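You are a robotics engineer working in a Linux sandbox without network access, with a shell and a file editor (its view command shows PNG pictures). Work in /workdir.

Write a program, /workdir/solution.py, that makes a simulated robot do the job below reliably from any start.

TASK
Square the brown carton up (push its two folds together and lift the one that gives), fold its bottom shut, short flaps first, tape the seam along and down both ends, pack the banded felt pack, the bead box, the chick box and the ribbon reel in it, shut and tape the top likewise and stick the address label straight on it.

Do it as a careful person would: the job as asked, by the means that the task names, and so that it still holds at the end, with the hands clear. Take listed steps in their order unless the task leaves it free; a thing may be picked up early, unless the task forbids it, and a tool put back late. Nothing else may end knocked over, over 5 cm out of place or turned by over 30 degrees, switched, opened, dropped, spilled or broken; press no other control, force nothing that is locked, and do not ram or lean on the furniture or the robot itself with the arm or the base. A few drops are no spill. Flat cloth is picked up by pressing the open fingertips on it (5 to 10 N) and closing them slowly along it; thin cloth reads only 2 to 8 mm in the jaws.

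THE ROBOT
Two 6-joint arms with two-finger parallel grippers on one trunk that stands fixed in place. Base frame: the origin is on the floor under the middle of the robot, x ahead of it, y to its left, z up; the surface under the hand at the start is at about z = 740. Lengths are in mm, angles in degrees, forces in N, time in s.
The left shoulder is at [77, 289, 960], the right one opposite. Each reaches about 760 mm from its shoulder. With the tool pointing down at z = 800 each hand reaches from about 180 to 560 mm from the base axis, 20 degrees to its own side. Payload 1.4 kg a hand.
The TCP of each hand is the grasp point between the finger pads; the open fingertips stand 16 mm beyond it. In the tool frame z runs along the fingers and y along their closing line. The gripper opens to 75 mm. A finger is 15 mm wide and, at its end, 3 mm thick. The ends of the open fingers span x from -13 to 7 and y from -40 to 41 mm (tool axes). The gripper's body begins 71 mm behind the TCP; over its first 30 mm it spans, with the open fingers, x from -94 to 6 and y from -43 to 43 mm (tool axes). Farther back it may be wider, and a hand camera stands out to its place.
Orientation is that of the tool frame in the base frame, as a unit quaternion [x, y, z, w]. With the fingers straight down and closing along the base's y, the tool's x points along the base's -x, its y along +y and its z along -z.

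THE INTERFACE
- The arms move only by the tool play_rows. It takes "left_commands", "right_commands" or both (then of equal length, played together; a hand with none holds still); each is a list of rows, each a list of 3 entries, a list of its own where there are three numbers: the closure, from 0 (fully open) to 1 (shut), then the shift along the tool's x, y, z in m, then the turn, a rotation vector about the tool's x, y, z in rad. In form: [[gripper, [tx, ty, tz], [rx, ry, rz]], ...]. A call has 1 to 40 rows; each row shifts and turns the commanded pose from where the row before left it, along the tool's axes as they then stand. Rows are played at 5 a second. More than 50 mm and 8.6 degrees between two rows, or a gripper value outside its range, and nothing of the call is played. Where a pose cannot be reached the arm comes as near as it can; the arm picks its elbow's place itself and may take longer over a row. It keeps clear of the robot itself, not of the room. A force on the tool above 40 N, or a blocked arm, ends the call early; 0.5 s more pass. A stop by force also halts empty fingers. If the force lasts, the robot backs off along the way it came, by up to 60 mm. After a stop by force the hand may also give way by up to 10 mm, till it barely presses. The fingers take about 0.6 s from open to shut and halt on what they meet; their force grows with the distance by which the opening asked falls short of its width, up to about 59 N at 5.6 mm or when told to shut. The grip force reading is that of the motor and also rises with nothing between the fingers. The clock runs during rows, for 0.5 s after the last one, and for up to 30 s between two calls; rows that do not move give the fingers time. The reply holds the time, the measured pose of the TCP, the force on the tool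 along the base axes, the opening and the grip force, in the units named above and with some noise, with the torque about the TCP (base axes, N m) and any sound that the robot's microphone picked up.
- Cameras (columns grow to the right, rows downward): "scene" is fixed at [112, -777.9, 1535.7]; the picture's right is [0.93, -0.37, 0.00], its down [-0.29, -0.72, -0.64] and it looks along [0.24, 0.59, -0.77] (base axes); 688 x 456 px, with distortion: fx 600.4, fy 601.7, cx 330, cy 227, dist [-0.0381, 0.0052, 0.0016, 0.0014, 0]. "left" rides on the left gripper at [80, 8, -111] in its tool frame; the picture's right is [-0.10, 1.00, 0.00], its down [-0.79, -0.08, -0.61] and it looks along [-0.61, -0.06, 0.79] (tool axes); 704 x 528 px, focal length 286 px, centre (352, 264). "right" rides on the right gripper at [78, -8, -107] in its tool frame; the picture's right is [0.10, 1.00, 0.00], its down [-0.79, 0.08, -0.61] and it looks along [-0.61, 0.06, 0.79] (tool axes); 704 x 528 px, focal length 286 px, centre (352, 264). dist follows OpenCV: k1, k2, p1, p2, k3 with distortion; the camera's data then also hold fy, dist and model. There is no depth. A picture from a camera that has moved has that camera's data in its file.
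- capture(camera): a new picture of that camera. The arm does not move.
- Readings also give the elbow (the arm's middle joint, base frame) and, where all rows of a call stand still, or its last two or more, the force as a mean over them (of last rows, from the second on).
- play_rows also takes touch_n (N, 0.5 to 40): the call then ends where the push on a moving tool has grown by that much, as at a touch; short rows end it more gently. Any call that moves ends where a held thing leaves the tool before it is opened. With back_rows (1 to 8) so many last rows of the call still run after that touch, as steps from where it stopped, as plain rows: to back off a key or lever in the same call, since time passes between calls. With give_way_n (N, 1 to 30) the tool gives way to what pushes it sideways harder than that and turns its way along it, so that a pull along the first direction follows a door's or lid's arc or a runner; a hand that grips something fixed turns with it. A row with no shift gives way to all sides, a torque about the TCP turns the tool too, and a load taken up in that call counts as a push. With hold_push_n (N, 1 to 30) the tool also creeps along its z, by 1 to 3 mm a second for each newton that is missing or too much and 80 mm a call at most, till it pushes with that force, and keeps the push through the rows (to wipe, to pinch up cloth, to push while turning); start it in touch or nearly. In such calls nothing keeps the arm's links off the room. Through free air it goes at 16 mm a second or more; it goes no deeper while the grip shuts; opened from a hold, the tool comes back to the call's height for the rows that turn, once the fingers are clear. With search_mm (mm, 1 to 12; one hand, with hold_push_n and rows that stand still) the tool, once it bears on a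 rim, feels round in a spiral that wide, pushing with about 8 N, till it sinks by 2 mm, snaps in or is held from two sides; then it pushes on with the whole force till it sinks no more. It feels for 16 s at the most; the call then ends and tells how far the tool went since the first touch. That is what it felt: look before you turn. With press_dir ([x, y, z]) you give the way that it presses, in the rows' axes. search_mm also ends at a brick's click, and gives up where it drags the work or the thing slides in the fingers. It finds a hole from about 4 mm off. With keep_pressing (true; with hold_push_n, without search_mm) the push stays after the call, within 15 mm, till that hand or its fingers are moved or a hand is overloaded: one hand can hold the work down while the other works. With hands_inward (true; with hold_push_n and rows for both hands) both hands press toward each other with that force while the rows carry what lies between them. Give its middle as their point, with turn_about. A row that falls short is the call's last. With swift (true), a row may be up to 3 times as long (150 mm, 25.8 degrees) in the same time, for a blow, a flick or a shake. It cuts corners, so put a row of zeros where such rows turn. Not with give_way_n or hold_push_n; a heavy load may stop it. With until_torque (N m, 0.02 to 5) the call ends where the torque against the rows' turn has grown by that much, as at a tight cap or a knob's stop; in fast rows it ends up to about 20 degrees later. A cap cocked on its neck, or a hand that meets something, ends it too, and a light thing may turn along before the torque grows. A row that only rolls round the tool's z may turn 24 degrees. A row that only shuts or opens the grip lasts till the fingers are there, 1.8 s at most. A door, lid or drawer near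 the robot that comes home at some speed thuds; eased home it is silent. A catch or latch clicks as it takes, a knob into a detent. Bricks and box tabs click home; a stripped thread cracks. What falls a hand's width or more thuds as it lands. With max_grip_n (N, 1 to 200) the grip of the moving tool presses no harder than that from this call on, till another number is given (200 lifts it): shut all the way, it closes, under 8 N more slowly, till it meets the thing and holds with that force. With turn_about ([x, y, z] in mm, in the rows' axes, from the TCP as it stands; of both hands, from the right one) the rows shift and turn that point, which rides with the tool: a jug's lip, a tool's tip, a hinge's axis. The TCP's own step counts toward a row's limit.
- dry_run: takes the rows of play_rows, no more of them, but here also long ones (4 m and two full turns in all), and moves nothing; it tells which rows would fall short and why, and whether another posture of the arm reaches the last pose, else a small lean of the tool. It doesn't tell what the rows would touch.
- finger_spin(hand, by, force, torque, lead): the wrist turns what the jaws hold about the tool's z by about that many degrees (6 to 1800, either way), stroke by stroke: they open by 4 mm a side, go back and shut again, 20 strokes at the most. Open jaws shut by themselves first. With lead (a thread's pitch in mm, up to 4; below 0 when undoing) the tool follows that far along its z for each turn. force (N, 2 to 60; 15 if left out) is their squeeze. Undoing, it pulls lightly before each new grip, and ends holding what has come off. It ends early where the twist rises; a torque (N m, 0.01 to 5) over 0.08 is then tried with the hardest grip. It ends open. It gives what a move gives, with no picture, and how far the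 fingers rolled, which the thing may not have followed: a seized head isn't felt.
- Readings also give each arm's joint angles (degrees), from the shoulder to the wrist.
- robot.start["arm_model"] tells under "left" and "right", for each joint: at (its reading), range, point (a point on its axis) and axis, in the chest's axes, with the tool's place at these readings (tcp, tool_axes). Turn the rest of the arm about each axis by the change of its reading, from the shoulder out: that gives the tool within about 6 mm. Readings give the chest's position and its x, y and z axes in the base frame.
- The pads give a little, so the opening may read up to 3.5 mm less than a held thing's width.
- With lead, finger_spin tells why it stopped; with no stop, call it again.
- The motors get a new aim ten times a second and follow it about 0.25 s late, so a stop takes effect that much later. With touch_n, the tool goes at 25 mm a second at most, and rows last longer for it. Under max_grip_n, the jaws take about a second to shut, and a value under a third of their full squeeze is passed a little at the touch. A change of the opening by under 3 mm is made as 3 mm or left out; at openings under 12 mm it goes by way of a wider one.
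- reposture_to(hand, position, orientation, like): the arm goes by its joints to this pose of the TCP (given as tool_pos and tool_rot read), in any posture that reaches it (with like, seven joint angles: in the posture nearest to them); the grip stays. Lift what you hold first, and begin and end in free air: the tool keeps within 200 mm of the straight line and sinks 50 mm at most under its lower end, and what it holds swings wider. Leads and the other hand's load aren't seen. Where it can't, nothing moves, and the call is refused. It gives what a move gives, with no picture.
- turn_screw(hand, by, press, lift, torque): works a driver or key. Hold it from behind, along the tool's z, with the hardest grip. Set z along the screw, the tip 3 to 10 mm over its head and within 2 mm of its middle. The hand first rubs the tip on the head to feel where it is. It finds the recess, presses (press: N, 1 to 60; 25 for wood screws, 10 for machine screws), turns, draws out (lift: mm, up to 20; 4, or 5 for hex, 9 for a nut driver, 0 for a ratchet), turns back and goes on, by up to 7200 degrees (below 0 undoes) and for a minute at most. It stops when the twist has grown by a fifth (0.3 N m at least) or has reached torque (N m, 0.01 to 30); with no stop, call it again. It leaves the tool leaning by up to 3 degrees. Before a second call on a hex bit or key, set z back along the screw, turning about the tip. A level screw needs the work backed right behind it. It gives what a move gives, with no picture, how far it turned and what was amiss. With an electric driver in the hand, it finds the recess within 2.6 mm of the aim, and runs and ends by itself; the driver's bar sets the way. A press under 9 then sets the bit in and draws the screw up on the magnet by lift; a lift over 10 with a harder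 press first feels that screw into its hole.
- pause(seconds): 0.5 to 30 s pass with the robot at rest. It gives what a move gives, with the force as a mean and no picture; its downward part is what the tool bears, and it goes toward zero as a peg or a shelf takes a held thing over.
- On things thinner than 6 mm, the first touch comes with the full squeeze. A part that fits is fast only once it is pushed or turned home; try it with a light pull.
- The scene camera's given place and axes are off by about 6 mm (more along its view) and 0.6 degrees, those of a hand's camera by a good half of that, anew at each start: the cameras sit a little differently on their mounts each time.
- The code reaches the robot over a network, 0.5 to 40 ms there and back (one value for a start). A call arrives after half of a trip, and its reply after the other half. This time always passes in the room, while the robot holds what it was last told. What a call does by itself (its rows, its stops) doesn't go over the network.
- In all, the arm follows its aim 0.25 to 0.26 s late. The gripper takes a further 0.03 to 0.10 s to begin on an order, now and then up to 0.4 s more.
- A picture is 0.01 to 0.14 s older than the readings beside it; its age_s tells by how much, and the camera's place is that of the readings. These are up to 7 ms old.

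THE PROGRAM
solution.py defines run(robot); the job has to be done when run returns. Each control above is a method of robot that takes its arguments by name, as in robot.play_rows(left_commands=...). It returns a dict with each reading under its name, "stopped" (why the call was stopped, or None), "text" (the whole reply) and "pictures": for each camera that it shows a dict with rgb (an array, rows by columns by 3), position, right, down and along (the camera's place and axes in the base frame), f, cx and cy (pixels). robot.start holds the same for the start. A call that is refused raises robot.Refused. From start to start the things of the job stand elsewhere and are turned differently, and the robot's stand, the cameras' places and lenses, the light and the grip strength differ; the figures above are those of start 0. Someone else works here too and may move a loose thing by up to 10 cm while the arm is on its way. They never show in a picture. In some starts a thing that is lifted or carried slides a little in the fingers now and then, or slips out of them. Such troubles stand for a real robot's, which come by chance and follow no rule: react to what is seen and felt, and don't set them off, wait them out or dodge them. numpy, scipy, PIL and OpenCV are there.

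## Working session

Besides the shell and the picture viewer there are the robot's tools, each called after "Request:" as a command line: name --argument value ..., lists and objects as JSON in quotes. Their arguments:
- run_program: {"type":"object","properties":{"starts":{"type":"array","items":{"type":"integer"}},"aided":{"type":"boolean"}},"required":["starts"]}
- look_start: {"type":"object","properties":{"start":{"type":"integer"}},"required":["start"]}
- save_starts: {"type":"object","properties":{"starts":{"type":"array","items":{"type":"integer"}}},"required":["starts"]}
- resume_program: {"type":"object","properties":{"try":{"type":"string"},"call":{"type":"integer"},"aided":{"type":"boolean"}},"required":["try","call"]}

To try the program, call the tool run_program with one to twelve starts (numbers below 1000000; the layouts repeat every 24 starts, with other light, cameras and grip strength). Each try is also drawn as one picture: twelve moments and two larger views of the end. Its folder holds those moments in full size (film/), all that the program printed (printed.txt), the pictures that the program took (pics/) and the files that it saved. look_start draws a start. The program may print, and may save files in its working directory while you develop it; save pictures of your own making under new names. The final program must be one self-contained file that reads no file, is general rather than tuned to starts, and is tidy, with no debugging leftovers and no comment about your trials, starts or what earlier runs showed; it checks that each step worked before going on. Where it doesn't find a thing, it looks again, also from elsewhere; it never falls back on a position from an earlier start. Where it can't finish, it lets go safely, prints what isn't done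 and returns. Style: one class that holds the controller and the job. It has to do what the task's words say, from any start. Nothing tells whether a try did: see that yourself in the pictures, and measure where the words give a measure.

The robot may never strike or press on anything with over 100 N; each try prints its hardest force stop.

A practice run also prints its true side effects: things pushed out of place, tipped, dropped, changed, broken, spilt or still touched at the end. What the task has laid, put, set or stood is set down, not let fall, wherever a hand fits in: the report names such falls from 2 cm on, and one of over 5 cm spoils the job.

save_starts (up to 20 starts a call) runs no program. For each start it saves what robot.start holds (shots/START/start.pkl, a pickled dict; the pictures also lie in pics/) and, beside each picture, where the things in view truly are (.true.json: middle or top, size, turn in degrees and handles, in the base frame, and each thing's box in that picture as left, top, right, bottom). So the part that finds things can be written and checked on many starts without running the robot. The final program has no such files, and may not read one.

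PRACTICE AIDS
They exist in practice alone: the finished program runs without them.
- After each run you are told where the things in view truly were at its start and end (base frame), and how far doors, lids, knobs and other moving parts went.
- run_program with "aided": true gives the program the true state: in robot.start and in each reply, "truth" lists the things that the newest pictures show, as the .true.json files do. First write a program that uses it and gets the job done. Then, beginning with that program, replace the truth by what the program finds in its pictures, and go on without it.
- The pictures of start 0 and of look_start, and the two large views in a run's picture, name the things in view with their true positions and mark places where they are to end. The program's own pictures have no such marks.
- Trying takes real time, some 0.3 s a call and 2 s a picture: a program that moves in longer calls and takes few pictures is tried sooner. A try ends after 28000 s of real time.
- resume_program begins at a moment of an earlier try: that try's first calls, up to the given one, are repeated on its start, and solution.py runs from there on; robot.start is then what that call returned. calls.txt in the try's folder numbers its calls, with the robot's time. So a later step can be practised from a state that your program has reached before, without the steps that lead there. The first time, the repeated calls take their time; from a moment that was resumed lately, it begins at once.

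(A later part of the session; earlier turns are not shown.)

```bash
cd /workdir
cat >> src/20_carton.py <<'E'


def pinch_knot(box, name, inward, depth, force, blocks):
    """A knot at which the jaws straddle an end wall and its folded flap, off the middle, where the hand has room."""
    middle, out, _ = crease(box, name)
    lean, side, along = combinations((-10, 0, 10), (1, -1), (15, 25, 35))
    across = times(side, np.cross(Z, out))
    return dict(place=middle - inward * out - depth * Z + times(along, across), force=-force * Z, blocks=blocks,
                axes=frame(times(sin(lean), across) - times(cos(lean), Z), across), dislike=np.abs(lean) / 20)
E
cat > src/60_fold.py <<'E'

    # ------------------------------------------------------------------ folding the flaps

    def fold_short(self, box):
        """Both hands hook the short flaps and draw them in against each other, so that the carton stays put."""
        steps = ((-12, 0, 45), (-12, 0, 0), (0, 1, 0), (12, 2, 0), (28, 4, 0), (45, 4.5, 0), (62, 4.5, 0),
                 (80, 4.5, 0), (94, 4.5, 0), (106, 4.5, 0), (80, 1, 0), (50, 0, 0), (45, 0, 30))
        blocks = self.surroundings("carton") + open_carton(box, {"far": -3, "near": -3})
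        ways = self.plan_both("fold the short flaps", {hand: dict(
            knots=[hook_knot(box, hand, deg, 58, force, blocks, 30, rise=rise) for deg, force, rise in steps],
            point=TIP, opening=30, touching=True) for hand in SIDE})
        self.arrive(ways, self.surroundings("carton") + open_carton(box, dict.fromkeys(FLAPS, 0)))
        self.follow(ways, range(1, 10))
        self.call("pause", seconds=2)
        self.follow(ways, range(10, len(steps)), mm=15)

    def crease_short(self, box):
        """Each hand pinches a short flap far down toward its wall, so that it stays level when it springs back."""
        wide, narrow = 60, 26
        steps = ((18, -62, 0), (18, -25, 0.5), (18, 0, 3), (18, 14, 4.5), (18, 26, 4.5), (narrow / 2 - CARD / 2, 40, 4.5))
        blocks = self.surroundings("carton") + open_carton(box, {"far": 0, "near": 0})[2:]
        ways = self.plan_both("crease the short flaps", {hand: dict(
            knots=[pinch_knot(box, hand, *step, blocks) for step in steps], point=TIP, opening=wide, rigid=True)
            for hand in SIDE})
        self.arrive(ways, self.surroundings("carton") + open_carton(box, {"far": 0, "near": 0, "left": 50, "right": 50}))
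        trim = self.track(ways, range(1, 5))
        trim = self.track(ways, [5, 5], trim, opening=narrow)
        self.call("pause", seconds=22)
        self.track(ways, [4], trim, opening=wide)
        self.follow(ways, [2, 1, 0], mm=15)

    def fold_long(self, box):
        """Both hands push the long flaps down together and hold them till they have taken a set."""
        steps = ((-22, 58, 0), (-6, 58, 0), (5, 58, 2), (13, 59, 4), (21, 60, 5), (30, 61, 5), (40, 61, 5),
                 (50, 60, 5), (62, 57, 5), (75, 54, 5.5), (88, 50, 6), (62, 57, 0), (35, 61, 0), (10, 70, 0))

        def knot(name, deg, radius, force):
            folds = {"left": 90, "right": 90, "far": max(deg, 0), "near": max(deg, 0)}
            return fold_knot(box, name, deg, radius, force, self.surroundings("carton") + open_carton(box, folds))

        ways = self.plan_both("fold the long flaps", {hand: dict(
            knots=[knot(name, *step) for step in steps], point=TIP, opening=0, touching=True)
            for hand, name in (("left", "far"), ("right", "near"))})
        self.arrive(ways, self.surroundings("carton") + open_carton(box, {"left": 90, "right": 90, "far": 0, "near": 0}))
        self.track(ways, range(1, 11))
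        self.call("pause", seconds=15)
        self.follow(ways, range(11, len(steps)), mm=15)
E
python3 - <<'E'
s=open('/workdir/src/30_control.py').read()
a=s.index('    def follow(')
s=s[:a]+'''    def follow(self, ways, knots, mm=8.0, deg=3.0, trim=None, opening=None):
        """Go through some knots of planned ways, with their forces."""
        aims = {hand: np.clip(way["aims"][list(knots)] + self.sag[hand] + (trim or {}).get(hand, 0), LOWEST + 0.3, HIGHEST - 0.3)
                for hand, way in ways.items()}
        if not self.play(aims, None if opening is None else dict.fromkeys(ways, opening), mm, deg):
            raise Trouble("an arm was stopped at its work")

    def track(self, ways, knots, trim=None, gain=0.8, most=14.0, **manner):
        """Follow planned ways knot by knot, making up for forces that differ from the planned ones."""
        trim = trim or {hand: np.zeros(6) for hand in ways}
        for number in knots:
            self.follow(ways, [number], trim=trim, **manner)
            for hand, way in ways.items():
                if np.linalg.norm(self.push(hand, TIP)) < most:
                    trim[hand] = trim[hand] + gain * (way["q"][number] - self.angles(hand))
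        return trim
'''
s=s.replace('"""Rows of play_rows that lead through these joint angles; steps that are too long are split."""','"""Rows of play_rows that lead through these joint angles."""')
open('/workdir/src/30_control.py','w').write(s)
s=open('/workdir/dev.py').read()
s=s.replace("    def say(s,*a):","""    watch=False
    def follow(s,W,knots,*a,**k):
        knots=list(knots)
        for ks in([[n] for n in knots] if s.watch==2 else [knots]):
            super().follow(W,ks,*a,**k)
            if s.watch: print('k%d'%ks[-1],*[f0(s.pose(h,None,TIP)[0]-s.pose(h,W[h]['q'][ks[-1]],TIP)[0])+f0(s.push(h,TIP)) for h in W],end=' '); s.show()
    def say(s,*a):""")
open('/workdir/dev.py','w').write(s)
E
cat > solution.py <<'E'
import sys; sys.path.insert(0,'/workdir')
from x4 import *
@guarded
def run(robot):
    g=Dev(robot,CAL1,at=(23,16) if robot else 1); g.true_things(); explain(g)
    e=unit(A(.02,-1,0)); n=np.cross(Z,e); start=g.show() if robot else (A(432,-106,818.5),np.column_stack([e,-Z,n]))
    e2=-heading(140); goal=(A(375,-80,868),np.column_stack([e2,np.cross(-Z,e2),-Z]))
    g.travel({"right":A(20,-10,100,60,90,0)},blocks=g.surroundings()+[whole_carton(start,(76,76))])
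    W={'left':g.plan_stand('left',start,goal,28)}; rep(g,W); N=len(W['left']['q'])
    g.arrive(W,g.surroundings()+[whole_carton(start,(76,76))]); g.follow(W,[1,2]); g.say(g.jaws('left',0))
    g.follow(W,range(3,N-2),mm=12,deg=4); g.show(); g.follow(W,[N-2]); g.show()
    g.jaws('left',30); g.follow(W,[N-1],mm=12)
    def box(n): b=g.show(n); return upright(*b) if robot else stand(375,-80,140)
    g.watch=1; g.fold_short(box('s1')); g.crease_short(box('s2')); g.fold_long(box('s3')); box('s4')
E
./fk.sh 40
```

```text
   left cost 24.5 margin 17 z [0.46 -0.86 -0.23] [0.66 -0.56 -0.50] x [0.75 0.52 -0.41] [-0.38 0.32 -0.87] steps [0 0 0 16 16 16 16 16 0 0]
  4  10.0 0.0
  5  15.9 BOX [433 -180 746] az90 x[0.00 -1.00 -0.00]z[1.00 0.00 -0.00] rw:2
  6  17.0 BOX [433 -180 746] az90 x[0.00 -1.00 -0.00]z[1.00 0.00 -0.00] rw:2
  9  19.4 BOX [433 -180 746] az90 x[0.00 -1.00 -0.00]z[1.00 0.00 -0.00] rw:2
k9 [-14 15 -18][0 -0 -0] [6 -10 -15][0 -0 0]  11  29.0 BOX [433 -180 746] az90 x[0.00 -1.00 -0.00]z[1.00 0.00 -0.00] rw:2
k12 [0 -0 0][0 -0 -0] [0 0 -0][0 -0 0]  13  31.7 BOX [433 -180 746] az90 x[0.00 -1.00 -0.00]z[1.00 0.00 -0.00] rw:2
 14  31.7 BOX [433 -180 746] az90 x[0.00 -1.00 -0.00]z[1.00 0.00 -0.00] rw:2
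k1 [-0 1 -1][-0 -0 -0] [-0 -0 -1][0 0 -0]  16  38.7 BOX [433 -180 746] az90 x[0.00 -1.00 -0.00]z[1.00 0.00 -0.00] rw:2
k2 [-1 4 -8][-0 -0 -0] [-3 -1 -7][0 0 -0]  17  40.0 BOX [433 -180 746] az90 x[0.00 -1.00 -0.00]z[1.00 0.00 -0.00] rw:2
k3 [-1 3 -6][0 -0 0] [-3 -1 -5][-0 -0 0]  18  40.9 BOX [433 -180 746] az90 x[0.00 -1.00 -0.00]z[1.00 0.00 -0.00] rw:2
k4 [-0 1 -1][-0 -0 -0] [-1 -0 -1][0 0 -0]  19  41.8 BOX [433 -180 746] az90 x[0.00 -1.00 -0.00]z[1.00 0.00 -0.00] rw:2
k5 [0 0 -0][0 -0 -0] [-0 -0 -0][0 0 -0]  20  42.7 BOX [433 -180 746] az90 x[0.00 -1.00 -0.00]z[1.00 0.00 -0.00] rw:2
k5 [0 0 -0][0 -0 -0] [-0 -0 -0][-0 -0 0]  21  43.4 BOX [433 -180 746] az90 x[0.00 -1.00 -0.00]z[1.00 0.00 -0.00] rw:2
k4 [-0 0 -0][0 -0 -0] [-0 -0 0][0 0 -0]  23  44.3 BOX [433 -180 746] az90 x[0.00 -1.00 -0.00]z[1.00 0.00 -0.00] rw:2
k0 [0 -0 0][-0 0 0] [-0 0 0][0 0 -0]  24  46.0 BOX [433 -180 746] az90 x[0.00 -1.00 -0.00]z[1.00 0.00 -0.00] rw:2
 25  46.0 BOX [433 -180 746] az90 x[0.00 -1.00 -0.00]z[1.00 0.00 -0.00] rw:2
k1 [-0 -0 -0][-0 -0 0] [-0 -0 0][-0 -0 -0]  27  53.8 BOX [433 -180 746] az90 x[0.00 -1.00 -0.00]z[1.00 0.00 -0.00] rw:2
k2 [9 7 5][-0 -0 0] [-10 -7 1][0 -0 -0]  28  54.9 BOX [433 -180 746] az90 x[0.00 -1.00 -0.00]z[1.00 0.00 -0.00] rw:2
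k3 [10 7 4][-0 -0 0] [-12 -7 -1][0 -0 -0]  29  55.8 BOX [433 -180 746] az90 x[0.00 -1.00 -0.00]z[1.00 0.00 -0.00] rw:2
k4 [4 3 -0][-0 -0 0] [-7 -2 -4][0 -0 -0]  30  56.5 BOX [433 -180 746] az90 x[0.00 -1.00 -0.00]z[1.00 0.00 -0.00] rw:2
k5 [-1 -2 -3][-0 -0 0] [-0 2 -5][0 -0 0]  31  58.0 BOX [433 -180 746] az90 x[0.00 -1.00 -0.00]z[1.00 0.00 -0.00] rw:2
k6 [-4 -4 -4][-0 -0 0] [2 4 -5][-0 0 0]  32  58.9 BOX [433 -180 746] az90 x[0.00 -1.00 -0.00]z[1.00 0.00 -0.00] rw:2
k7 [-5 -4 -4][-0 -0 0] [3 4 -5][0 -0 -0]  33  59.8 BOX [433 -180 746] az90 x[0.00 -1.00 -0.00]z[1.00 0.00 -0.00] rw:2
k8 [-6 -5 -5][-0 -0 0] [4 5 -5][0 -0 -0]  34  60.7 BOX [433 -180 746] az90 x[0.00 -1.00 -0.00]z[1.00 0.00 -0.00] rw:2
k9 [-8 -7 -6][-0 -0 0] [4 7 -7][0 -0 -0]  35  61.6 BOX [433 -180 746] az90 x[0.00 -1.00 -0.00]z[1.00 0.00 -0.00] rw:2
k10 [-9 -8 -6][-0 -0 0] [5 8 -6][0 -0 -0]  36  62.5 BOX [433 -180 746] az90 x[0.00 -1.00 -0.00]z[1.00 0.00 -0.00] rw:2
k13 [-0 -0 -0][-0 -0 0] [0 -0 0][0 -0 -0]  38  64.4 BOX [433 -180 746] az90 x[0.00 -1.00 -0.00]z[1.00 0.00 -0.00] rw:2
 39  64.4 BOX [433 -180 746] az90 x[0.00 -1.00 -0.00]z[1.00 0.00 -0.00] rw:2
```

Request:
resume_program --try "023_start1" --call 16 --aided true

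```text
start 1: the program ran to its end; ended at 79 s after 15 calls; force stops 0; side effects: post carton left bottom is still touched; picture: runs/066_start1/film.png
truly, at the start (base frame, mm): brown carton middle [433.0, -105.0, 742.0], turned -90.0 degrees; banded felt pack middle [288.0, 242.0, 753.0], turned 80.0 degrees; brown carton inside top [391.0, -105.0, 818.0], turned -90.0 degrees; bead box middle [372.0, 131.0, 754.0], turned 160.0 degrees; chick box middle [629.0, 25.0, 757.0], turned 136.0 degrees; ribbon reel middle [415.0, 279.0, 752.0], turned 103.0 degrees; address label middle [588.0, 155.0, 815.0], turned -90.0 degrees; brown carton left bottom flap middle [351.0, -70.0, 748.0], turned to 0.0 degrees (shut 90.0, open 0.0); brown carton front bottom flap middle [347.0, -105.0, 742.0], turned to 0.0 degrees (shut 90.0, open 0.0); brown carton left wall middle [433.0, -70.0, 748.0], turned to 2.0 degrees (shut 90.0, open 0.0); brown carton back bottom flap middle [347.0, -255.0, 751.0], turned to 0.0 degrees (shut 90.0, open 0.0); brown carton back wall middle [433.0, -255.0, 751.0], turned to 178.0 degrees (shut 90.0, open 0.0); brown carton right bottom flap middle [351.0, -290.0, 744.0], turned to -0.0 degrees (shut 90.0, open 0.0); brown carton left top flap middle [515.0, -70.0, 748.0], turned to 0.0 degrees (shut 90.0, open 0.0); brown carton front top flap middle [519.0, -105.0, 742.0], turned to 0.0 degrees (shut 90.0, open 0.0); brown carton right wall middle [433.0, -290.0, 744.0], turned to 2.0 degrees (shut 90.0, open 0.0)
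truly, at the end (base frame, mm): brown carton middle [324.0, -131.0, 864.0], turned -41.0 degrees; banded felt pack middle [288.0, 242.0, 753.0], turned 80.0 degrees; brown carton inside top [374.0, -74.0, 906.0], turned -41.0 degrees; bead box middle [372.0, 131.0, 754.0], turned 160.0 degrees; chick box middle [629.0, 25.0, 757.0], turned 136.0 degrees; ribbon reel middle [415.0, 279.0, 752.0], turned 103.0 degrees; address label middle [588.0, 155.0, 815.0], turned -90.0 degrees; brown carton left bottom flap middle [307.0, -19.0, 944.0], turned to 20.7 degrees (shut 90.0, open 0.0); brown carton right bottom flap middle [454.0, -140.0, 941.0], turned to 31.9 degrees (shut 90.0, open 0.0); brown carton front bottom flap middle [323.0, -132.0, 950.0], turned to -1.5 degrees (shut 90.0, open 0.0); brown carton back bottom flap middle [444.0, -29.0, 950.0], turned to -6.6 degrees (shut 90.0, open 0.0); brown carton left wall middle [298.0, -8.0, 864.0], turned to 80.9 degrees (shut 90.0, open 0.0); brown carton right wall middle [467.0, -155.0, 864.0], turned to 80.9 degrees (shut 90.0, open 0.0); brown carton back wall middle [441.0, -32.0, 864.0], turned to 99.1 degrees (shut 90.0, open 0.0); brown carton right top flap middle [467.0, -155.0, 782.0], turned to 0.1 degrees (shut 90.0, open 0.0); brown carton left top flap middle [298.0, -8.0, 782.0], turned to 0.0 degrees (shut 90.0, open 0.0)
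truly, parts that move: brown carton left bottom flap turns from 90 (shut) to 0 (open) degrees: 0 at the start, 0 to 38.4 on the way, 20.7 at the end; brown carton front bottom flap turns from 90 (shut) to 0 (open) degrees: 0 at the start, -7.1 to 0.5 on the way, -1.5 at the end; brown carton left wall turns from 90 (shut) to 0 (open) degrees: 2 at the start, 2 to 135 on the way, 80.9 at the end; brown carton back bottom flap turns from 90 (shut) to 0 (open) degrees: 0 at the start, -17.8 to 0.1 on the way, -6.6 at the end; brown carton back wall turns from 90 (shut) to 0 (open) degrees: 178 at the start, 45 to 178 on the way, 99.1 at the end; brown carton right bottom flap turns from 90 (shut) to 0 (open) degrees: -0 at the start, -0 to 59.3 on the way, 31.9 at the end; brown carton left top flap turns from 90 (shut) to 0 (open) degrees: 0 at the start, 0 to 0 on the way, 0 at the end; brown carton front top flap turns from 90 (shut) to 0 (open) degrees: 0 at the start, 0 to 1.9 on the way, 1.9 at the end
```

```bash
cd /workdir; cut -c1-170 $(./last.sh)/log.txt
```

```text
no state
 16  41.4 BOX [432 -106 819] az91 x[0.02 -1.00 -0.00]z[1.00 0.02 -0.00] rw:85
   left cost 14.8 margin 20 z [0.45 -0.86 -0.24] [0.66 -0.56 -0.50] x [0.76 0.51 -0.41] [-0.38 0.32 -0.87] steps [0 0 0 16 16 16 16 16 0 0]
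 20  52.4 3.0
 21  58.3 BOX [375 -73 867] az139 x[0.76 -0.65 0.00]z[0.03 0.04 -1.00] bbf:-2 rw:78
 22  59.4 BOX [375 -75 864] az140  rw:77
 25  62.0 BOX [376 -76 864] az139  bbf:-3 rw:77
k9 [-24 16 36][3 -5 -20] [18 -1 42][0 5 -18]  27  73.5 BOX [378 -73 864] az140  bbf:-18 fbf:-7 lbf:38 rbf:59 rw:78
  !! 29 stopped in row 10 (left hand): the held thing left the tool; the commanded pose is now the measured one {}
k12 [1 -1 -4][0 0 1] [1 -1 -5][-0 -1 1]  30  79.2 BOX [382 -82 864] az139  bbf:-7 fbf:-2 lbf:21 rbf:32 rw:81
 31  79.2 BOX [382 -82 864] az139  bbf:-7 fbf:-2 lbf:21 rbf:32 rw:81
 no way left
   knot 0 reach 3 free 3 apart 3 rigid 3 margin 5 gap 30 arms -99 [46 30 67 83 80 94]
   knot 1 reach 18 free 14 apart 14 rigid 1 margin 13 gap 32 arms -99 [46 29 76 75 80 94]
   knot 2 reach 18 free 12 apart 12 rigid 1 margin 19 gap 20 arms -99 [46 30 81 69 80 94]
   knot 3 reach 18 free 10 apart 10 rigid 0 margin 21 gap 20 arms -99 [46 30 83 66 80 94]
   knot 4 reach 18 free 10 apart 10 rigid 0 margin 24 gap 15 arms -99 [46 31 85 64 80 94]
   knot 5 reach 18 free 6 apart 6 rigid 0 margin 27 gap 6 arms -99 [43 30 89 61 80 91]
 no way left
   knot 0 reach 3 free 3 apart 3 rigid 3 margin 5 gap 30 arms 59 [46 30 67 83 80 94]
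   knot 1 reach 18 free 14 apart 14 rigid 1 margin 13 gap 32 arms 59 [46 29 76 75 80 94]
   knot 2 reach 18 free 12 apart 12 rigid 1 margin 19 gap 20 arms 59 [46 30 81 69 80 94]
   knot 3 reach 18 free 10 apart 10 rigid 0 margin 21 gap 20 arms 59 [46 30 83 66 80 94]
   knot 4 reach 18 free 10 apart 10 rigid 0 margin 24 gap 15 arms 59 [46 31 85 64 80 94]
   knot 5 reach 18 free 6 apart 6 rigid 0 margin 27 gap 6 arms 72 [43 30 89 61 80 91]
Traceback (most recent call last):
  File "/workdir/dev.py", line 100, in run
    try: f(robot)
         ~^^^^^^^
  File "solution.py", line 14, in run
    g.watch=1; g.fold_short(box('s1')); g.crease_short(box('s2')); g.fold_long(box('s3')); box('s4')
                                        ~~~~~~~~~~~~~~^^^^^^^^^^^
  File "/workdir/core.py", line 634, in crease_short
    ways = self.plan_both("crease the short flaps", {hand: dict(
  File "/workdir/core.py", line 415, in plan_both
    raise Trouble(f"the hands find no way to {what}")
dev.Trouble: the hands find no way to crease the short flaps
```

```bash
cd /workdir; ls runs/066_start1/film runs/066_start1/pics; cat runs/066_start1/calls.txt | tail -16 | cut -c1-150
```

```text
runs/066_start1/film:
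00_0s.png
01_5s.png
02_19s.png
03_24s.png
04_31s.png
05_41s.png
06_48s.png
07_62s.png
08_67s.png
09_74s.png
10_79s.png
11_79s.png

runs/066_start1/pics:
023_scene.json
023_scene.png
034_scene.json
034_scene.png
043_scene.json
043_scene.png
16 41.4 s capture
17 43.2 s play_rows
18 48.4 s play_rows
19 51.1 s play_rows
20 52.4 s play_rows
21 58.3 s play_rows
22 59.4 s play_rows
23 60.5 s play_rows
24 62.0 s play_rows
25 62.0 s capture
26 67.4 s play_rows
27 73.5 s play_rows
28 76.0 s pause
29 78.3 s play_rows
30 79.2 s play_rows
31 79.2 s capture
```

View /workdir/runs/066_start1/film.png

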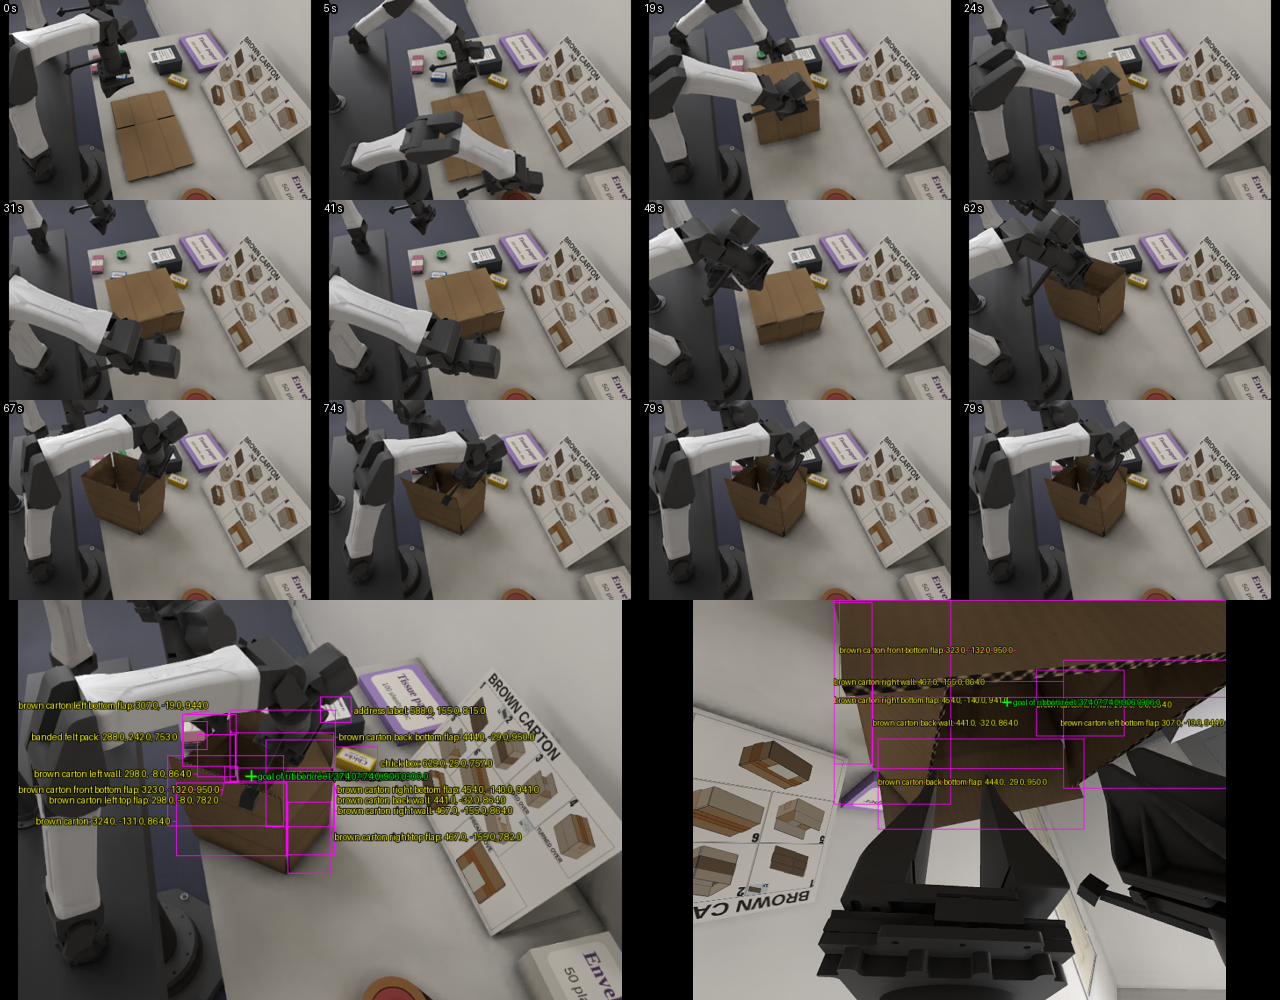

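```bash
cd /workdir; cat > solution.py <<'E'
import sys; sys.path.insert(0,'/workdir')
from x4 import *
@guarded
def run(robot):
    g=Dev(robot,CAL1,at=(66,25)); g.true_things(); explain(g)
    def box(n): b=g.show(n); return upright(*b) if robot else stand(375,-80,140)
    b=box(None); old=g.plan_both
    def pb(*a):
        W=old(*a)
        for h in SIDE:
            R=b[1].T@g.pose(h,W[h]['q'])[1]; print(h,W[h]['cost'],*['z'+f2(r[:,2])+'x'+f2(r[:,0]) for r in R[[1,5,9]]])
        return W
    g.plan_both=pb; of=g.follow
    def fo(W,ks,**k):
        for n in ks:
            if n>7: raise Trouble
            of(W,[n],**k)
            if n in(5,7): g.snap('left','l%d'%n); g.snap('right','r%d'%n); g.snap('scene','s%d'%n)
    g.follow=fo
    g.watch=2; g.fold_short(b)
E

```

```text
(no output)
```

Request:
resume_program --try "066_start1" --call 25 --aided true

```text
start 1: the program ran to its end; ended at 67 s after 1 calls; force stops 0; side effects: none; picture: runs/067_start1/film.png
truly, at the start (base frame, mm): brown carton middle [433.0, -105.0, 742.0], turned -90.0 degrees; banded felt pack middle [288.0, 242.0, 753.0], turned 80.0 degrees; brown carton inside top [391.0, -105.0, 818.0], turned -90.0 degrees; bead box middle [372.0, 131.0, 754.0], turned 160.0 degrees; chick box middle [629.0, 25.0, 757.0], turned 136.0 degrees; ribbon reel middle [415.0, 279.0, 752.0], turned 103.0 degrees; address label middle [588.0, 155.0, 815.0], turned -90.0 degrees; brown carton left bottom flap middle [351.0, -70.0, 748.0], turned to 0.0 degrees (shut 90.0, open 0.0); brown carton front bottom flap middle [347.0, -105.0, 742.0], turned to 0.0 degrees (shut 90.0, open 0.0); brown carton left wall middle [433.0, -70.0, 748.0], turned to 2.0 degrees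 (shut 90.0, open 0.0); brown carton back bottom flap middle [347.0, -255.0, 751.0], turned to 0.0 degrees (shut 90.0, open 0.0); brown carton back wall middle [433.0, -255.0, 751.0], turned to 178.0 degrees (shut 90.0, open 0.0); brown carton right bottom flap middle [351.0, -290.0, 744.0], turned to -0.0 degrees (shut 90.0, open 0.0); brown carton left top flap middle [515.0, -70.0, 748.0], turned to 0.0 degrees (shut 90.0, open 0.0); brown carton front top flap middle [519.0, -105.0, 742.0], turned to 0.0 degrees (shut 90.0, open 0.0); brown carton right wall middle [433.0, -290.0, 744.0], turned to 2.0 degrees (shut 90.0, open 0.0)
truly, at the end (base frame, mm): brown carton middle [314.0, -122.0, 864.0], turned -41.0 degrees; banded felt pack middle [288.0, 242.0, 753.0], turned 80.0 degrees; brown carton inside top [364.0, -64.0, 906.0], turned -41.0 degrees; bead box middle [372.0, 131.0, 754.0], turned 160.0 degrees; chick box middle [629.0, 25.0, 757.0], turned 136.0 degrees; ribbon reel middle [415.0, 279.0, 752.0], turned 103.0 degrees; address label middle [588.0, 155.0, 815.0], turned -90.0 degrees; brown carton right bottom flap middle [460.0, -149.0, 946.0], turned to -0.0 degrees (shut 90.0, open 0.0); brown carton left bottom flap middle [291.0, -3.0, 946.0], turned to 0.0 degrees (shut 90.0, open 0.0); brown carton back bottom flap middle [438.0, -28.0, 950.0], turned to -2.6 degrees (shut 90.0, open 0.0); brown carton front bottom flap middle [314.0, -122.0, 950.0], turned to 0.4 degrees (shut 90.0, open 0.0); brown carton right wall middle [460.0, -149.0, 864.0], turned to 77.3 degrees (shut 90.0, open 0.0); brown carton left wall middle [291.0, -3.0, 864.0], turned to 77.3 degrees (shut 90.0, open 0.0); brown carton back wall middle [437.0, -29.0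, 864.0], turned to 102.7 degrees (shut 90.0, open 0.0); brown carton right top flap middle [460.0, -149.0, 782.0], turned to 0.1 degrees (shut 90.0, open 0.0); brown carton left top flap middle [291.0, -3.0, 782.0], turned to 0.0 degrees (shut 90.0, open 0.0)
truly, parts that move: brown carton left bottom flap turns from 90 (shut) to 0 (open) degrees: 0 at the start, 0 to 0 on the way, 0 at the end; brown carton front bottom flap turns from 90 (shut) to 0 (open) degrees: 0 at the start, 0 to 0.5 on the way, 0.4 at the end; brown carton left wall turns from 90 (shut) to 0 (open) degrees: 2 at the start, 2 to 85 on the way, 77.3 at the end; brown carton back bottom flap turns from 90 (shut) to 0 (open) degrees: 0 at the start, -16.3 to 0.1 on the way, -2.6 at the end; brown carton back wall turns from 90 (shut) to 0 (open) degrees: 178 at the start, 95 to 178 on the way, 102.7 at the end; brown carton right bottom flap turns from 90 (shut) to 0 (open) degrees: -0 at the start, -0 to -0 on the way, -0 at the end; brown carton left top flap turns from 90 (shut) to 0 (open) degrees: 0 at the start, 0 to 0 on the way, 0 at the end; brown carton front top flap turns from 90 (shut) to 0 (open) degrees: 0 at the start, 0 to 0 on the way, 0 at the end
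```

```bash
cd /workdir; d=$(./last.sh); cut -c1-200 $d/log.txt | head -11; python3 tile.py o 3 0.8 $d/l5.png $d/r5.png $d/s5.png $d/l7.png $d/r7.png $d/s7.png
```

```text
 25  62.0 BOX [376 -76 864] az139  bbf:-3 rw:77
left 5.3298461885887285 z[0.13 -0.34 -0.93]x[0.05 0.94 -0.34] z[0.13 -0.34 -0.93]x[0.05 0.94 -0.34] z[0.13 -0.34 -0.93]x[0.05 0.94 -0.34]
right 19.00450261678504 z[-0.24 0.50 -0.83]x[-0.14 -0.87 -0.48] z[-0.35 0.50 -0.79]x[-0.20 -0.87 -0.46] z[-0.38 0.34 -0.86]x[-0.30 -0.93 -0.24]
^^^^^^^^^^^^^^^^^^^^^^^^^^^^^^^^^^^^^^^
  File "/workdir/core.py", line 536, in arrive
    self.travel({hand: way["q"][0] + self.sag[hand] for hand, way in ways.items()},
    ~~~~~~~~~~~^^^^^^^^^^^^^^^^^^^^^^^^^^^^^^^^^^^^^^^^^^^^^^^^^^^^^^^^^^^^^^^^^^^^
                {hand: way["opening"] for hand, way in ways.items()}, blocks)
                ^^^^^^^^^^^^^^^^^^^^^^^^^^^^^^^^^^^^^^^^^^^^^^^^^^^^^^^^^^^^^
  File "/workdir/core.py", line 531, in travel
    if not self.play(move, openings, mm, deg):
missing /workdir/runs/067_start1/l5.png
missing /workdir/runs/067_start1/r5.png
missing /workdir/runs/067_start1/s5.png
missing /workdir/runs/067_start1/l7.png
missing /workdir/runs/067_start1/r7.png
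missing /workdir/runs/067_start1/s7.png[ WARN:0@0.009] global loadsave.cpp:275 findDecoder imread_('/workdir/runs/067_start1/l5.png'): can't open/read file: check file path/integrity
[ WARN:0@0.009] global loadsave.cpp:275 findDecoder imread_('/workdir/runs/067_start1/r5.png'): can't open/read file: check file path/integrity
[ WARN:0@0.009] global loadsave.cpp:275 findDecoder imread_('/workdir/runs/067_start1/s5.png'): can't open/read file: check file path/integrity
[ WARN:0@0.009] global loadsave.cpp:275 findDecoder imread_('/workdir/runs/067_start1/l7.png'): can't open/read file: check file path/integrity
[ WARN:0@0.009] global loadsave.cpp:275 findDecoder imread_('/workdir/runs/067_start1/r7.png'): can't open/read file: check file path/integrity
[ WARN:0@0.009] global loadsave.cpp:275 findDecoder imread_('/workdir/runs/067_start1/s7.png'): can't open/read file: check file path/integrity
Traceback (most recent call last):
  File "/workdir/tile.py", line 14, in <module>
    H=max(i.shape[0] for i in ims); W=max(i.shape[1] for i in ims)
ValueError: max() iterable argument is empty
```

View /workdir/v/o.png

```text
The path /workdir/v/o.png does not exist. Please provide a valid path.
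```

```bash
cd /workdir; sed -i "s/if k not in('robot','verbose','plan')}/if k not in('robot','verbose','watch') and not callable(v)}/" dev.py
```

```text
(no output)
```

Request:
resume_program --try "066_start1" --call 25 --aided true

```text
start 1: the program ran to its end; ended at 76 s after 14 calls; force stops 0; side effects: post carton left bottom is still touched; post carton right bottom is still touched; picture: runs/068_start1/film.png
truly, at the start (base frame, mm): brown carton middle [433.0, -105.0, 742.0], turned -90.0 degrees; banded felt pack middle [288.0, 242.0, 753.0], turned 80.0 degrees; brown carton inside top [391.0, -105.0, 818.0], turned -90.0 degrees; bead box middle [372.0, 131.0, 754.0], turned 160.0 degrees; chick box middle [629.0, 25.0, 757.0], turned 136.0 degrees; ribbon reel middle [415.0, 279.0, 752.0], turned 103.0 degrees; address label middle [588.0, 155.0, 815.0], turned -90.0 degrees; brown carton left bottom flap middle [351.0, -70.0, 748.0], turned to 0.0 degrees (shut 90.0, open 0.0); brown carton front bottom flap middle [347.0, -105.0, 742.0], turned to 0.0 degrees (shut 90.0, open 0.0); brown carton left wall middle [433.0, -70.0, 748.0], turned to 2.0 degrees (shut 90.0, open 0.0); brown carton back bottom flap middle [347.0, -255.0, 751.0], turned to 0.0 degrees (shut 90.0, open 0.0); brown carton back wall middle [433.0, -255.0, 751.0], turned to 178.0 degrees (shut 90.0, open 0.0); brown carton right bottom flap middle [351.0, -290.0, 744.0], turned to -0.0 degrees (shut 90.0, open 0.0); brown carton left top flap middle [515.0, -70.0, 748.0], turned to 0.0 degrees (shut 90.0, open 0.0); brown carton front top flap middle [519.0, -105.0, 742.0], turned to 0.0 degrees (shut 90.0, open 0.0); brown carton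 right wall middle [433.0, -290.0, 744.0], turned to 2.0 degrees (shut 90.0, open 0.0)
truly, at the end (base frame, mm): brown carton middle [315.0, -121.0, 864.0], turned -41.0 degrees; brown carton inside top [365.0, -63.0, 906.0], turned -41.0 degrees; chick box middle [629.0, 25.0, 757.0], turned 136.0 degrees; address label middle [588.0, 155.0, 815.0], turned -90.0 degrees; brown carton left bottom flap middle [305.0, -19.0, 940.0], turned to 33.7 degrees (shut 90.0, open 0.0); brown carton right bottom flap middle [443.0, -124.0, 931.0], turned to 52.5 degrees (shut 90.0, open 0.0); brown carton left wall middle [292.0, -2.0, 864.0], turned to 77.6 degrees (shut 90.0, open 0.0); brown carton back bottom flap middle [443.0, -22.0, 949.0], turned to -13.1 degrees (shut 90.0, open 0.0); brown carton front bottom flap middle [313.0, -124.0, 950.0], turned to -5.6 degrees (shut 90.0, open 0.0); brown carton right wall middle [461.0, -148.0, 864.0], turned to 77.6 degrees (shut 90.0, open 0.0); brown carton back wall middle [438.0, -29.0, 864.0], turned to 102.4 degrees (shut 90.0, open 0.0); brown carton left top flap middle [292.0, -2.0, 781.0], turned to 0.0 degrees (shut 90.0, open 0.0); brown carton right top flap middle [461.0, -148.0, 781.0], turned to 0.1 degrees (shut 90.0, open 0.0); brown carton front top flap middle [315.0, -121.0, 778.0], turned to 0.5 degrees (shut 90.0, open 0.0); brown carton back top flap middle [437.0, -29.0, 778.0], turned to 1.0 degrees (shut 90.0, open 0.0); label feeder middle [614.0, 155.0, 777.0], turned -90.0 degrees
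truly, parts that move: brown carton left bottom flap turns from 90 (shut) to 0 (open) degrees: 0 at the start, 0 to 33.7 on the way, 33.7 at the end; brown carton front bottom flap turns from 90 (shut) to 0 (open) degrees: 0 at the start, -5.6 to 0.4 on the way, -5.6 at the end; brown carton left wall turns from 90 (shut) to 0 (open) degrees: 2 at the start, 2 to 77.6 on the way, 77.6 at the end; brown carton back bottom flap turns from 90 (shut) to 0 (open) degrees: 0 at the start, -13.1 to 0 on the way, -13.1 at the end; brown carton back wall turns from 90 (shut) to 0 (open) degrees: 178 at the start, 102.4 to 178 on the way, 102.4 at the end; brown carton right bottom flap turns from 90 (shut) to 0 (open) degrees: -0 at the start, -0 to 52.5 on the way, 52.5 at the end; brown carton left top flap turns from 90 (shut) to 0 (open) degrees: 0 at the start, 0 to 0 on the way, 0 at the end; brown carton front top flap turns from 90 (shut) to 0 (open) degrees: 0 at the start, 0 to 1.9 on the way, 0.5 at the end
```

```bash
cd /workdir; d=$(./last.sh); cut -c1-200 $d/log.txt | sed -n 4,10p; python3 tile.py o 3 0.8 $d/l5.png $d/r5.png $d/s5.png $d/l7.png $d/r7.png $d/s7.png
```

```text
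k1 [-4 -1 -0][-0 0 0] [2 -1 3][1 1 -1]  27  69.2 BOX [375 -76 864] az139  bbf:-3 ftf:2 rw:77
k2 [1 -5 -1][0 0 1] [-1 0 -1][-0 0 -0]  28  70.4 BOX [376 -76 864] az140  bbf:-3 ftf:2 rw:77
k3 [-3 -3 -1][1 -1 0] [3 -2 -1][-1 2 -1]  29  71.5 BOX [376 -77 864] az139  bbf:-3 ftf:2 lbf:6 rbf:6 rw:78
k4 [-7 -1 1][3 -2 -2] [8 -4 2][-3 3 -3]  30  72.8 BOX [376 -76 864] az139  bbf:-3 fbf:-1 ftf:1 lbf:15 rbf:15 rw:78
k5 [-12 2 2][3 -2 -4] [12 -6 6][-3 5 -5]  31  73.9 BOX [376 -76 864] az139  bbf:-4 fbf:-4 ftf:1 lbf:26 rbf:26 rw:78
k6 [-18 11 3][4 -3 -7] [14 -3 10][-3 4 -7]  35  75.1 BOX [376 -76 864] az139  bbf:-9 btf:1 fbf:-5 ftf:1 lbf:32 rbf:43 rw:78
k7 [-26 19 9][4 -4 -10] [18 -4 19][-1 4 -11]  36  76.2 BOX [376 -75 864] az139  bbf:-13 btf:1 fbf:-6 lbf:34 rbf:52 rw:78
```

View /workdir/v/o.png

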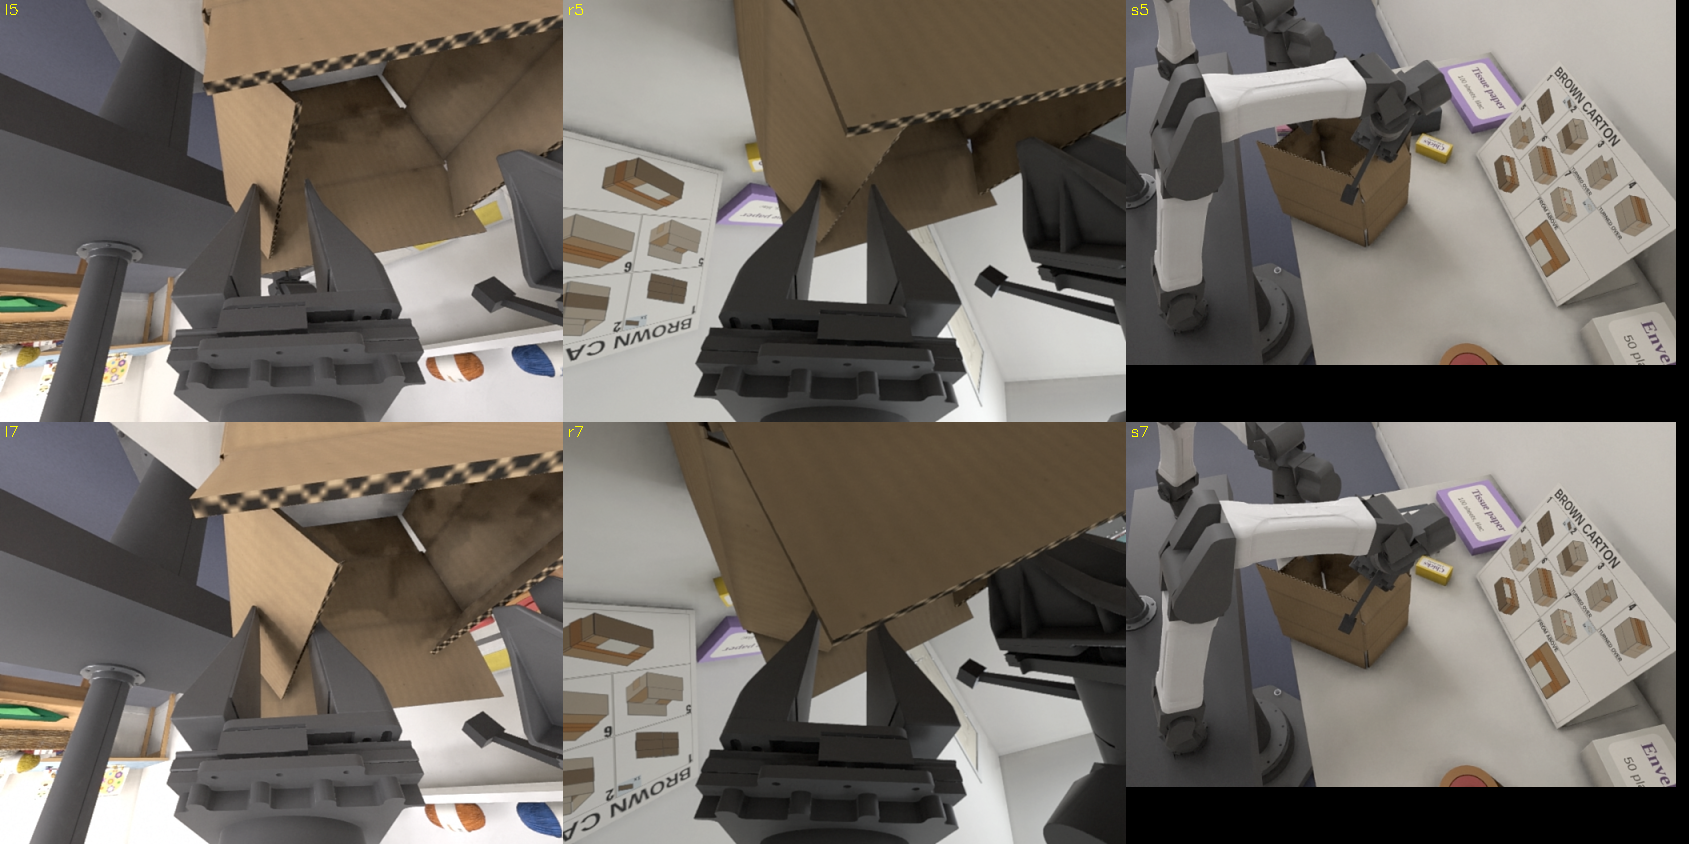

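```bash
cd /workdir; python3 - <<'E'
s=open('src/60_fold.py').read()
s=s.replace('''    def fold_short(self, box):
        """Both hands hook the short flaps and draw them in against each other, so that the carton stays put."""''','''    def fold_short(self, box, skew):
        """Both hands hook the short flaps and draw them in against each other, so that the carton stays put.

        A skew carton is pushed near its sharp corners, which squares it as the flaps go in.
        """''')
s=s.replace("blocks, 30, rise=rise)","blocks, 30, 2 * skew, rise)")
s=s.replace("        self.follow(ways, range(1, 10))\n","        self.track(ways, range(1, 10), gain=0.5, most=9)\n")
s=s.replace("steps = ((18, -62, 0), (18, -25","steps = ((18, -52, 0), (18, -25")
s=s.replace('''point=TIP, opening=wide, rigid=True)
            for hand in SIDE})''','''point=TIP, opening=wide)
            for hand in SIDE})''')
open('src/60_fold.py','w').write(s)
s=open('dev.py').read()
s=s.replace("    def show(s,","""    def true_skew(s):
        c,B=s.true_box(); U=upright(c,B)[1]; th=[s.T[k]['now'] for k in('brown carton left wall','brown carton right wall') if k in s.fresh]; th=th[0] if th else 90
        d=U.T@B@A(-cos(th),sin(th),0); return arctan(d[0]*np.sign(d[1]),abs(d[1]))
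    def show(s,""")
open('dev.py','w').write(s)
E
cat > solution.py <<'E'
import sys; sys.path.insert(0,'/workdir')
from x4 import *
@guarded
def run(robot):
    g=Dev(robot,CAL1,at=(66,25)); g.true_things(); explain(g)
    def box(n): b=g.show(n); return upright(*b) if robot else stand(375,-80,140)
    b=box(None); print(g.true_skew()); g.watch=1; g.fold_short(b,g.true_skew()); g.crease_short(box('s2')); g.fold_long(box('s3')); box('s4')
E
./fk.sh 3
```

```text
    raise Trouble(f"the hands find no way to {what}")
dev.Trouble: the hands find no way to fold the short flaps
```

Request:
resume_program --try "066_start1" --call 25 --aided true

```text
start 1: the program ran to its end; ended at 62 s after 0 calls; force stops 0; side effects: none; picture: runs/069_start1/film.png
truly, at the start (base frame, mm): brown carton middle [433.0, -105.0, 742.0], turned -90.0 degrees; banded felt pack middle [288.0, 242.0, 753.0], turned 80.0 degrees; brown carton inside top [391.0, -105.0, 818.0], turned -90.0 degrees; bead box middle [372.0, 131.0, 754.0], turned 160.0 degrees; chick box middle [629.0, 25.0, 757.0], turned 136.0 degrees; ribbon reel middle [415.0, 279.0, 752.0], turned 103.0 degrees; address label middle [588.0, 155.0, 815.0], turned -90.0 degrees; brown carton left bottom flap middle [351.0, -70.0, 748.0], turned to 0.0 degrees (shut 90.0, open 0.0); brown carton front bottom flap middle [347.0, -105.0, 742.0], turned to 0.0 degrees (shut 90.0, open 0.0); brown carton left wall middle [433.0, -70.0, 748.0], turned to 2.0 degrees (shut 90.0, open 0.0); brown carton back bottom flap middle [347.0, -255.0, 751.0], turned to 0.0 degrees (shut 90.0, open 0.0); brown carton back wall middle [433.0, -255.0, 751.0], turned to 178.0 degrees (shut 90.0, open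 0.0); brown carton right bottom flap middle [351.0, -290.0, 744.0], turned to -0.0 degrees (shut 90.0, open 0.0); brown carton left top flap middle [515.0, -70.0, 748.0], turned to 0.0 degrees (shut 90.0, open 0.0); brown carton front top flap middle [519.0, -105.0, 742.0], turned to 0.0 degrees (shut 90.0, open 0.0); brown carton right wall middle [433.0, -290.0, 744.0], turned to 2.0 degrees (shut 90.0, open 0.0)
truly, at the end (base frame, mm): brown carton middle [314.0, -122.0, 864.0], turned -41.0 degrees; chick box middle [629.0, 25.0, 757.0], turned 136.0 degrees; address label middle [588.0, 155.0, 815.0], turned -90.0 degrees; brown carton back bottom flap middle [438.0, -28.0, 950.0], turned to -2.6 degrees (shut 90.0, open 0.0); brown carton left bottom flap middle [291.0, -3.0, 946.0], turned to 0.0 degrees (shut 90.0, open 0.0); brown carton front bottom flap middle [314.0, -122.0, 950.0], turned to 0.4 degrees (shut 90.0, open 0.0); brown carton back wall middle [437.0, -29.0, 864.0], turned to 102.7 degrees (shut 90.0, open 0.0); brown carton left wall middle [291.0, -3.0, 864.0], turned to 77.3 degrees (shut 90.0, open 0.0); brown carton right bottom flap middle [460.0, -149.0, 946.0], turned to -0.0 degrees (shut 90.0, open 0.0); brown carton right wall middle [460.0, -149.0, 864.0], turned to 77.3 degrees (shut 90.0, open 0.0); brown carton back top flap middle [437.0, -29.0, 778.0], turned to 0.0 degrees (shut 90.0, open 0.0); brown carton front top flap middle [315.0, -121.0, 778.0], turned to 1.9 degrees (shut 90.0, open 0.0); brown carton right top flap middle [460.0, -149.0, 782.0], turned to 0.1 degrees (shut 90.0, open 0.0); label feeder middle [614.0, 155.0, 777.0], turned -90.0 degrees
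truly, parts that move: brown carton left bottom flap turns from 90 (shut) to 0 (open) degrees: 0 at the start, 0 to 0 on the way, 0 at the end; brown carton front bottom flap turns from 90 (shut) to 0 (open) degrees: 0 at the start, 0 to 0.4 on the way, 0.4 at the end; brown carton left wall turns from 90 (shut) to 0 (open) degrees: 2 at the start, 2 to 77.3 on the way, 77.3 at the end; brown carton back bottom flap turns from 90 (shut) to 0 (open) degrees: 0 at the start, -2.6 to 0 on the way, -2.6 at the end; brown carton back wall turns from 90 (shut) to 0 (open) degrees: 178 at the start, 102.7 to 178 on the way, 102.7 at the end; brown carton right bottom flap turns from 90 (shut) to 0 (open) degrees: -0 at the start, -0 to -0 on the way, -0 at the end; brown carton left top flap turns from 90 (shut) to 0 (open) degrees: 0 at the start, 0 to 0 on the way, 0 at the end; brown carton front top flap turns from 90 (shut) to 0 (open) degrees: 0 at the start, 0 to 1.9 on the way, 1.9 at the end
```

```bash
cd /workdir; cut -c1-170 $(./last.sh)/log.txt
```

```text
 25  62.0 BOX [375 -76 864] az139  bbf:-3 ftf:2 rw:77
12.699995112340355
 no way right
   knot 0 reach 106 free 106 apart 106 rigid 106 margin 56 gap 25 arms 164 [12 5 110 17 58 -42]
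   knot 1 reach 127 free 127 apart 127 rigid 127 margin 61 gap 25 arms 162 [14 11 106 24 63 -45]
   knot 2 reach 131 free 131 apart 131 rigid 131 margin 61 gap 25 arms 156 [16 9 108 24 64 -44]
   knot 3 reach 163 free 163 apart 162 rigid 162 margin 65 gap 25 arms 150 [18 8 108 21 71 -18]
   knot 4 reach 228 free 225 apart 169 rigid 169 margin 64 gap 25 arms 128 [19 8 109 21 71 -7]
   knot 5 reach 314 free 267 apart 146 rigid 146 margin 63 gap 25 arms 103 [31 8 111 21 95 -20]
   knot 6 reach 331 free 233 apart 110 rigid 110 margin 61 gap 25 arms 81 [19 9 112 19 67 -1]
   knot 7 reach 345 free 158 apart 73 rigid 73 margin 62 gap 14 arms 68 [41 15 112 22 112 -36]
   knot 8 reach 353 free 45 apart 19 rigid 19 margin 63 gap 7 arms 63 [40 16 111 21 111 -17]
   knot 9 reach 318 free 0 apart 0 rigid 0 margin 63 gap -2 arms -99 [39 17 111 19 110 -8]
   knot 10 reach 345 free 158 apart 73 rigid 73 margin 64 gap 14 arms 68 [40 15 110 23 111 -26]
   knot 11 reach 323 free 268 apart 143 rigid 143 margin 65 gap 25 arms 96 [31 8 110 22 94 -11]
   knot 12 reach 296 free 286 apart 140 rigid 140 margin 65 gap 25 arms 103 [33 6 109 23 102 -14]
 no way right
   knot 0 reach 106 free 106 apart 106 rigid 106 margin 56 gap 25 arms -99 [12 5 110 17 58 -42]
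   knot 1 reach 127 free 127 apart 127 rigid 127 margin 61 gap 25 arms -99 [14 11 106 24 63 -45]
   knot 2 reach 131 free 131 apart 131 rigid 131 margin 61 gap 25 arms -99 [16 9 108 24 64 -44]
   knot 3 reach 163 free 163 apart 163 rigid 163 margin 65 gap 25 arms -99 [18 8 108 21 71 -18]
   knot 4 reach 228 free 225 apart 225 rigid 225 margin 64 gap 25 arms -99 [19 8 109 21 71 -7]
   knot 5 reach 314 free 267 apart 267 rigid 267 margin 63 gap 25 arms -99 [31 8 111 21 95 -20]
   knot 6 reach 331 free 233 apart 233 rigid 233 margin 61 gap 25 arms -99 [19 9 112 19 67 -1]
   knot 7 reach 345 free 158 apart 158 rigid 158 margin 62 gap 14 arms -99 [41 15 112 22 112 -36]
   knot 8 reach 353 free 45 apart 45 rigid 45 margin 63 gap 7 arms -99 [40 16 111 21 111 -17]
   knot 9 reach 318 free 0 apart 0 rigid 0 margin 63 gap -2 arms -99 [39 17 111 19 110 -8]
   knot 10 reach 345 free 158 apart 158 rigid 158 margin 64 gap 14 arms -99 [40 15 110 23 111 -26]
   knot 11 reach 323 free 268 apart 268 rigid 268 margin 65 gap 25 arms -99 [31 8 110 22 94 -11]
   knot 12 reach 296 free 286 apart 286 rigid 286 margin 65 gap 25 arms -99 [33 6 109 23 102 -14]
Traceback (most recent call last):
  File "/workdir/dev.py", line 103, in run
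    try: f(robot)
         ~^^^^^^^
  File "solution.py", line 7, in run
    b=box(None); print(g.true_skew()); g.watch=1; g.fold_short(b,g.true_skew()); g.crease_short(box('s2')); g.fold_long(box('s3')); box('s4')
                                                  ~~~~~~~~~~~~^^^^^^^^^^^^^^^^^
  File "/workdir/core.py", line 624, in fold_short
    ways = self.plan_both("fold the short flaps", {hand: dict(
  File "/workdir/core.py", line 415, in plan_both
    raise Trouble(f"the hands find no way to {what}")
dev.Trouble: the hands find no way to fold the short flaps
```

```bash
cd /workdir; python3 - <<'E'
s=open('src/60_fold.py').read()
s=s.replace("(94, 4.5, 0), (106, 4.5, 0), (80, 1, 0), (50, 0, 0), (45, 0, 30))","(94, 4.5, 0), (70, 1, 0), (42, 0, 0), (38, 0, 30))")
s=s.replace("range(1, 10), gain","range(1, 9), gain").replace("range(10, len(steps))","range(9, len(steps))")
s=s.replace("wide, narrow = 60, 26","wide, narrow = 54, 26").replace("(18, ","(16, ")
open('src/60_fold.py','w').write(s)
E
./fk.sh 2
```

```text
k13 [0 -0 0][-0 0 -0] [0 0 -0][-0 -0 0]  61 105.7 BOX [376 -76 864] az139  bbf:-3 rw:77
 62 105.7 BOX [376 -76 864] az139  bbf:-3 rw:77
```

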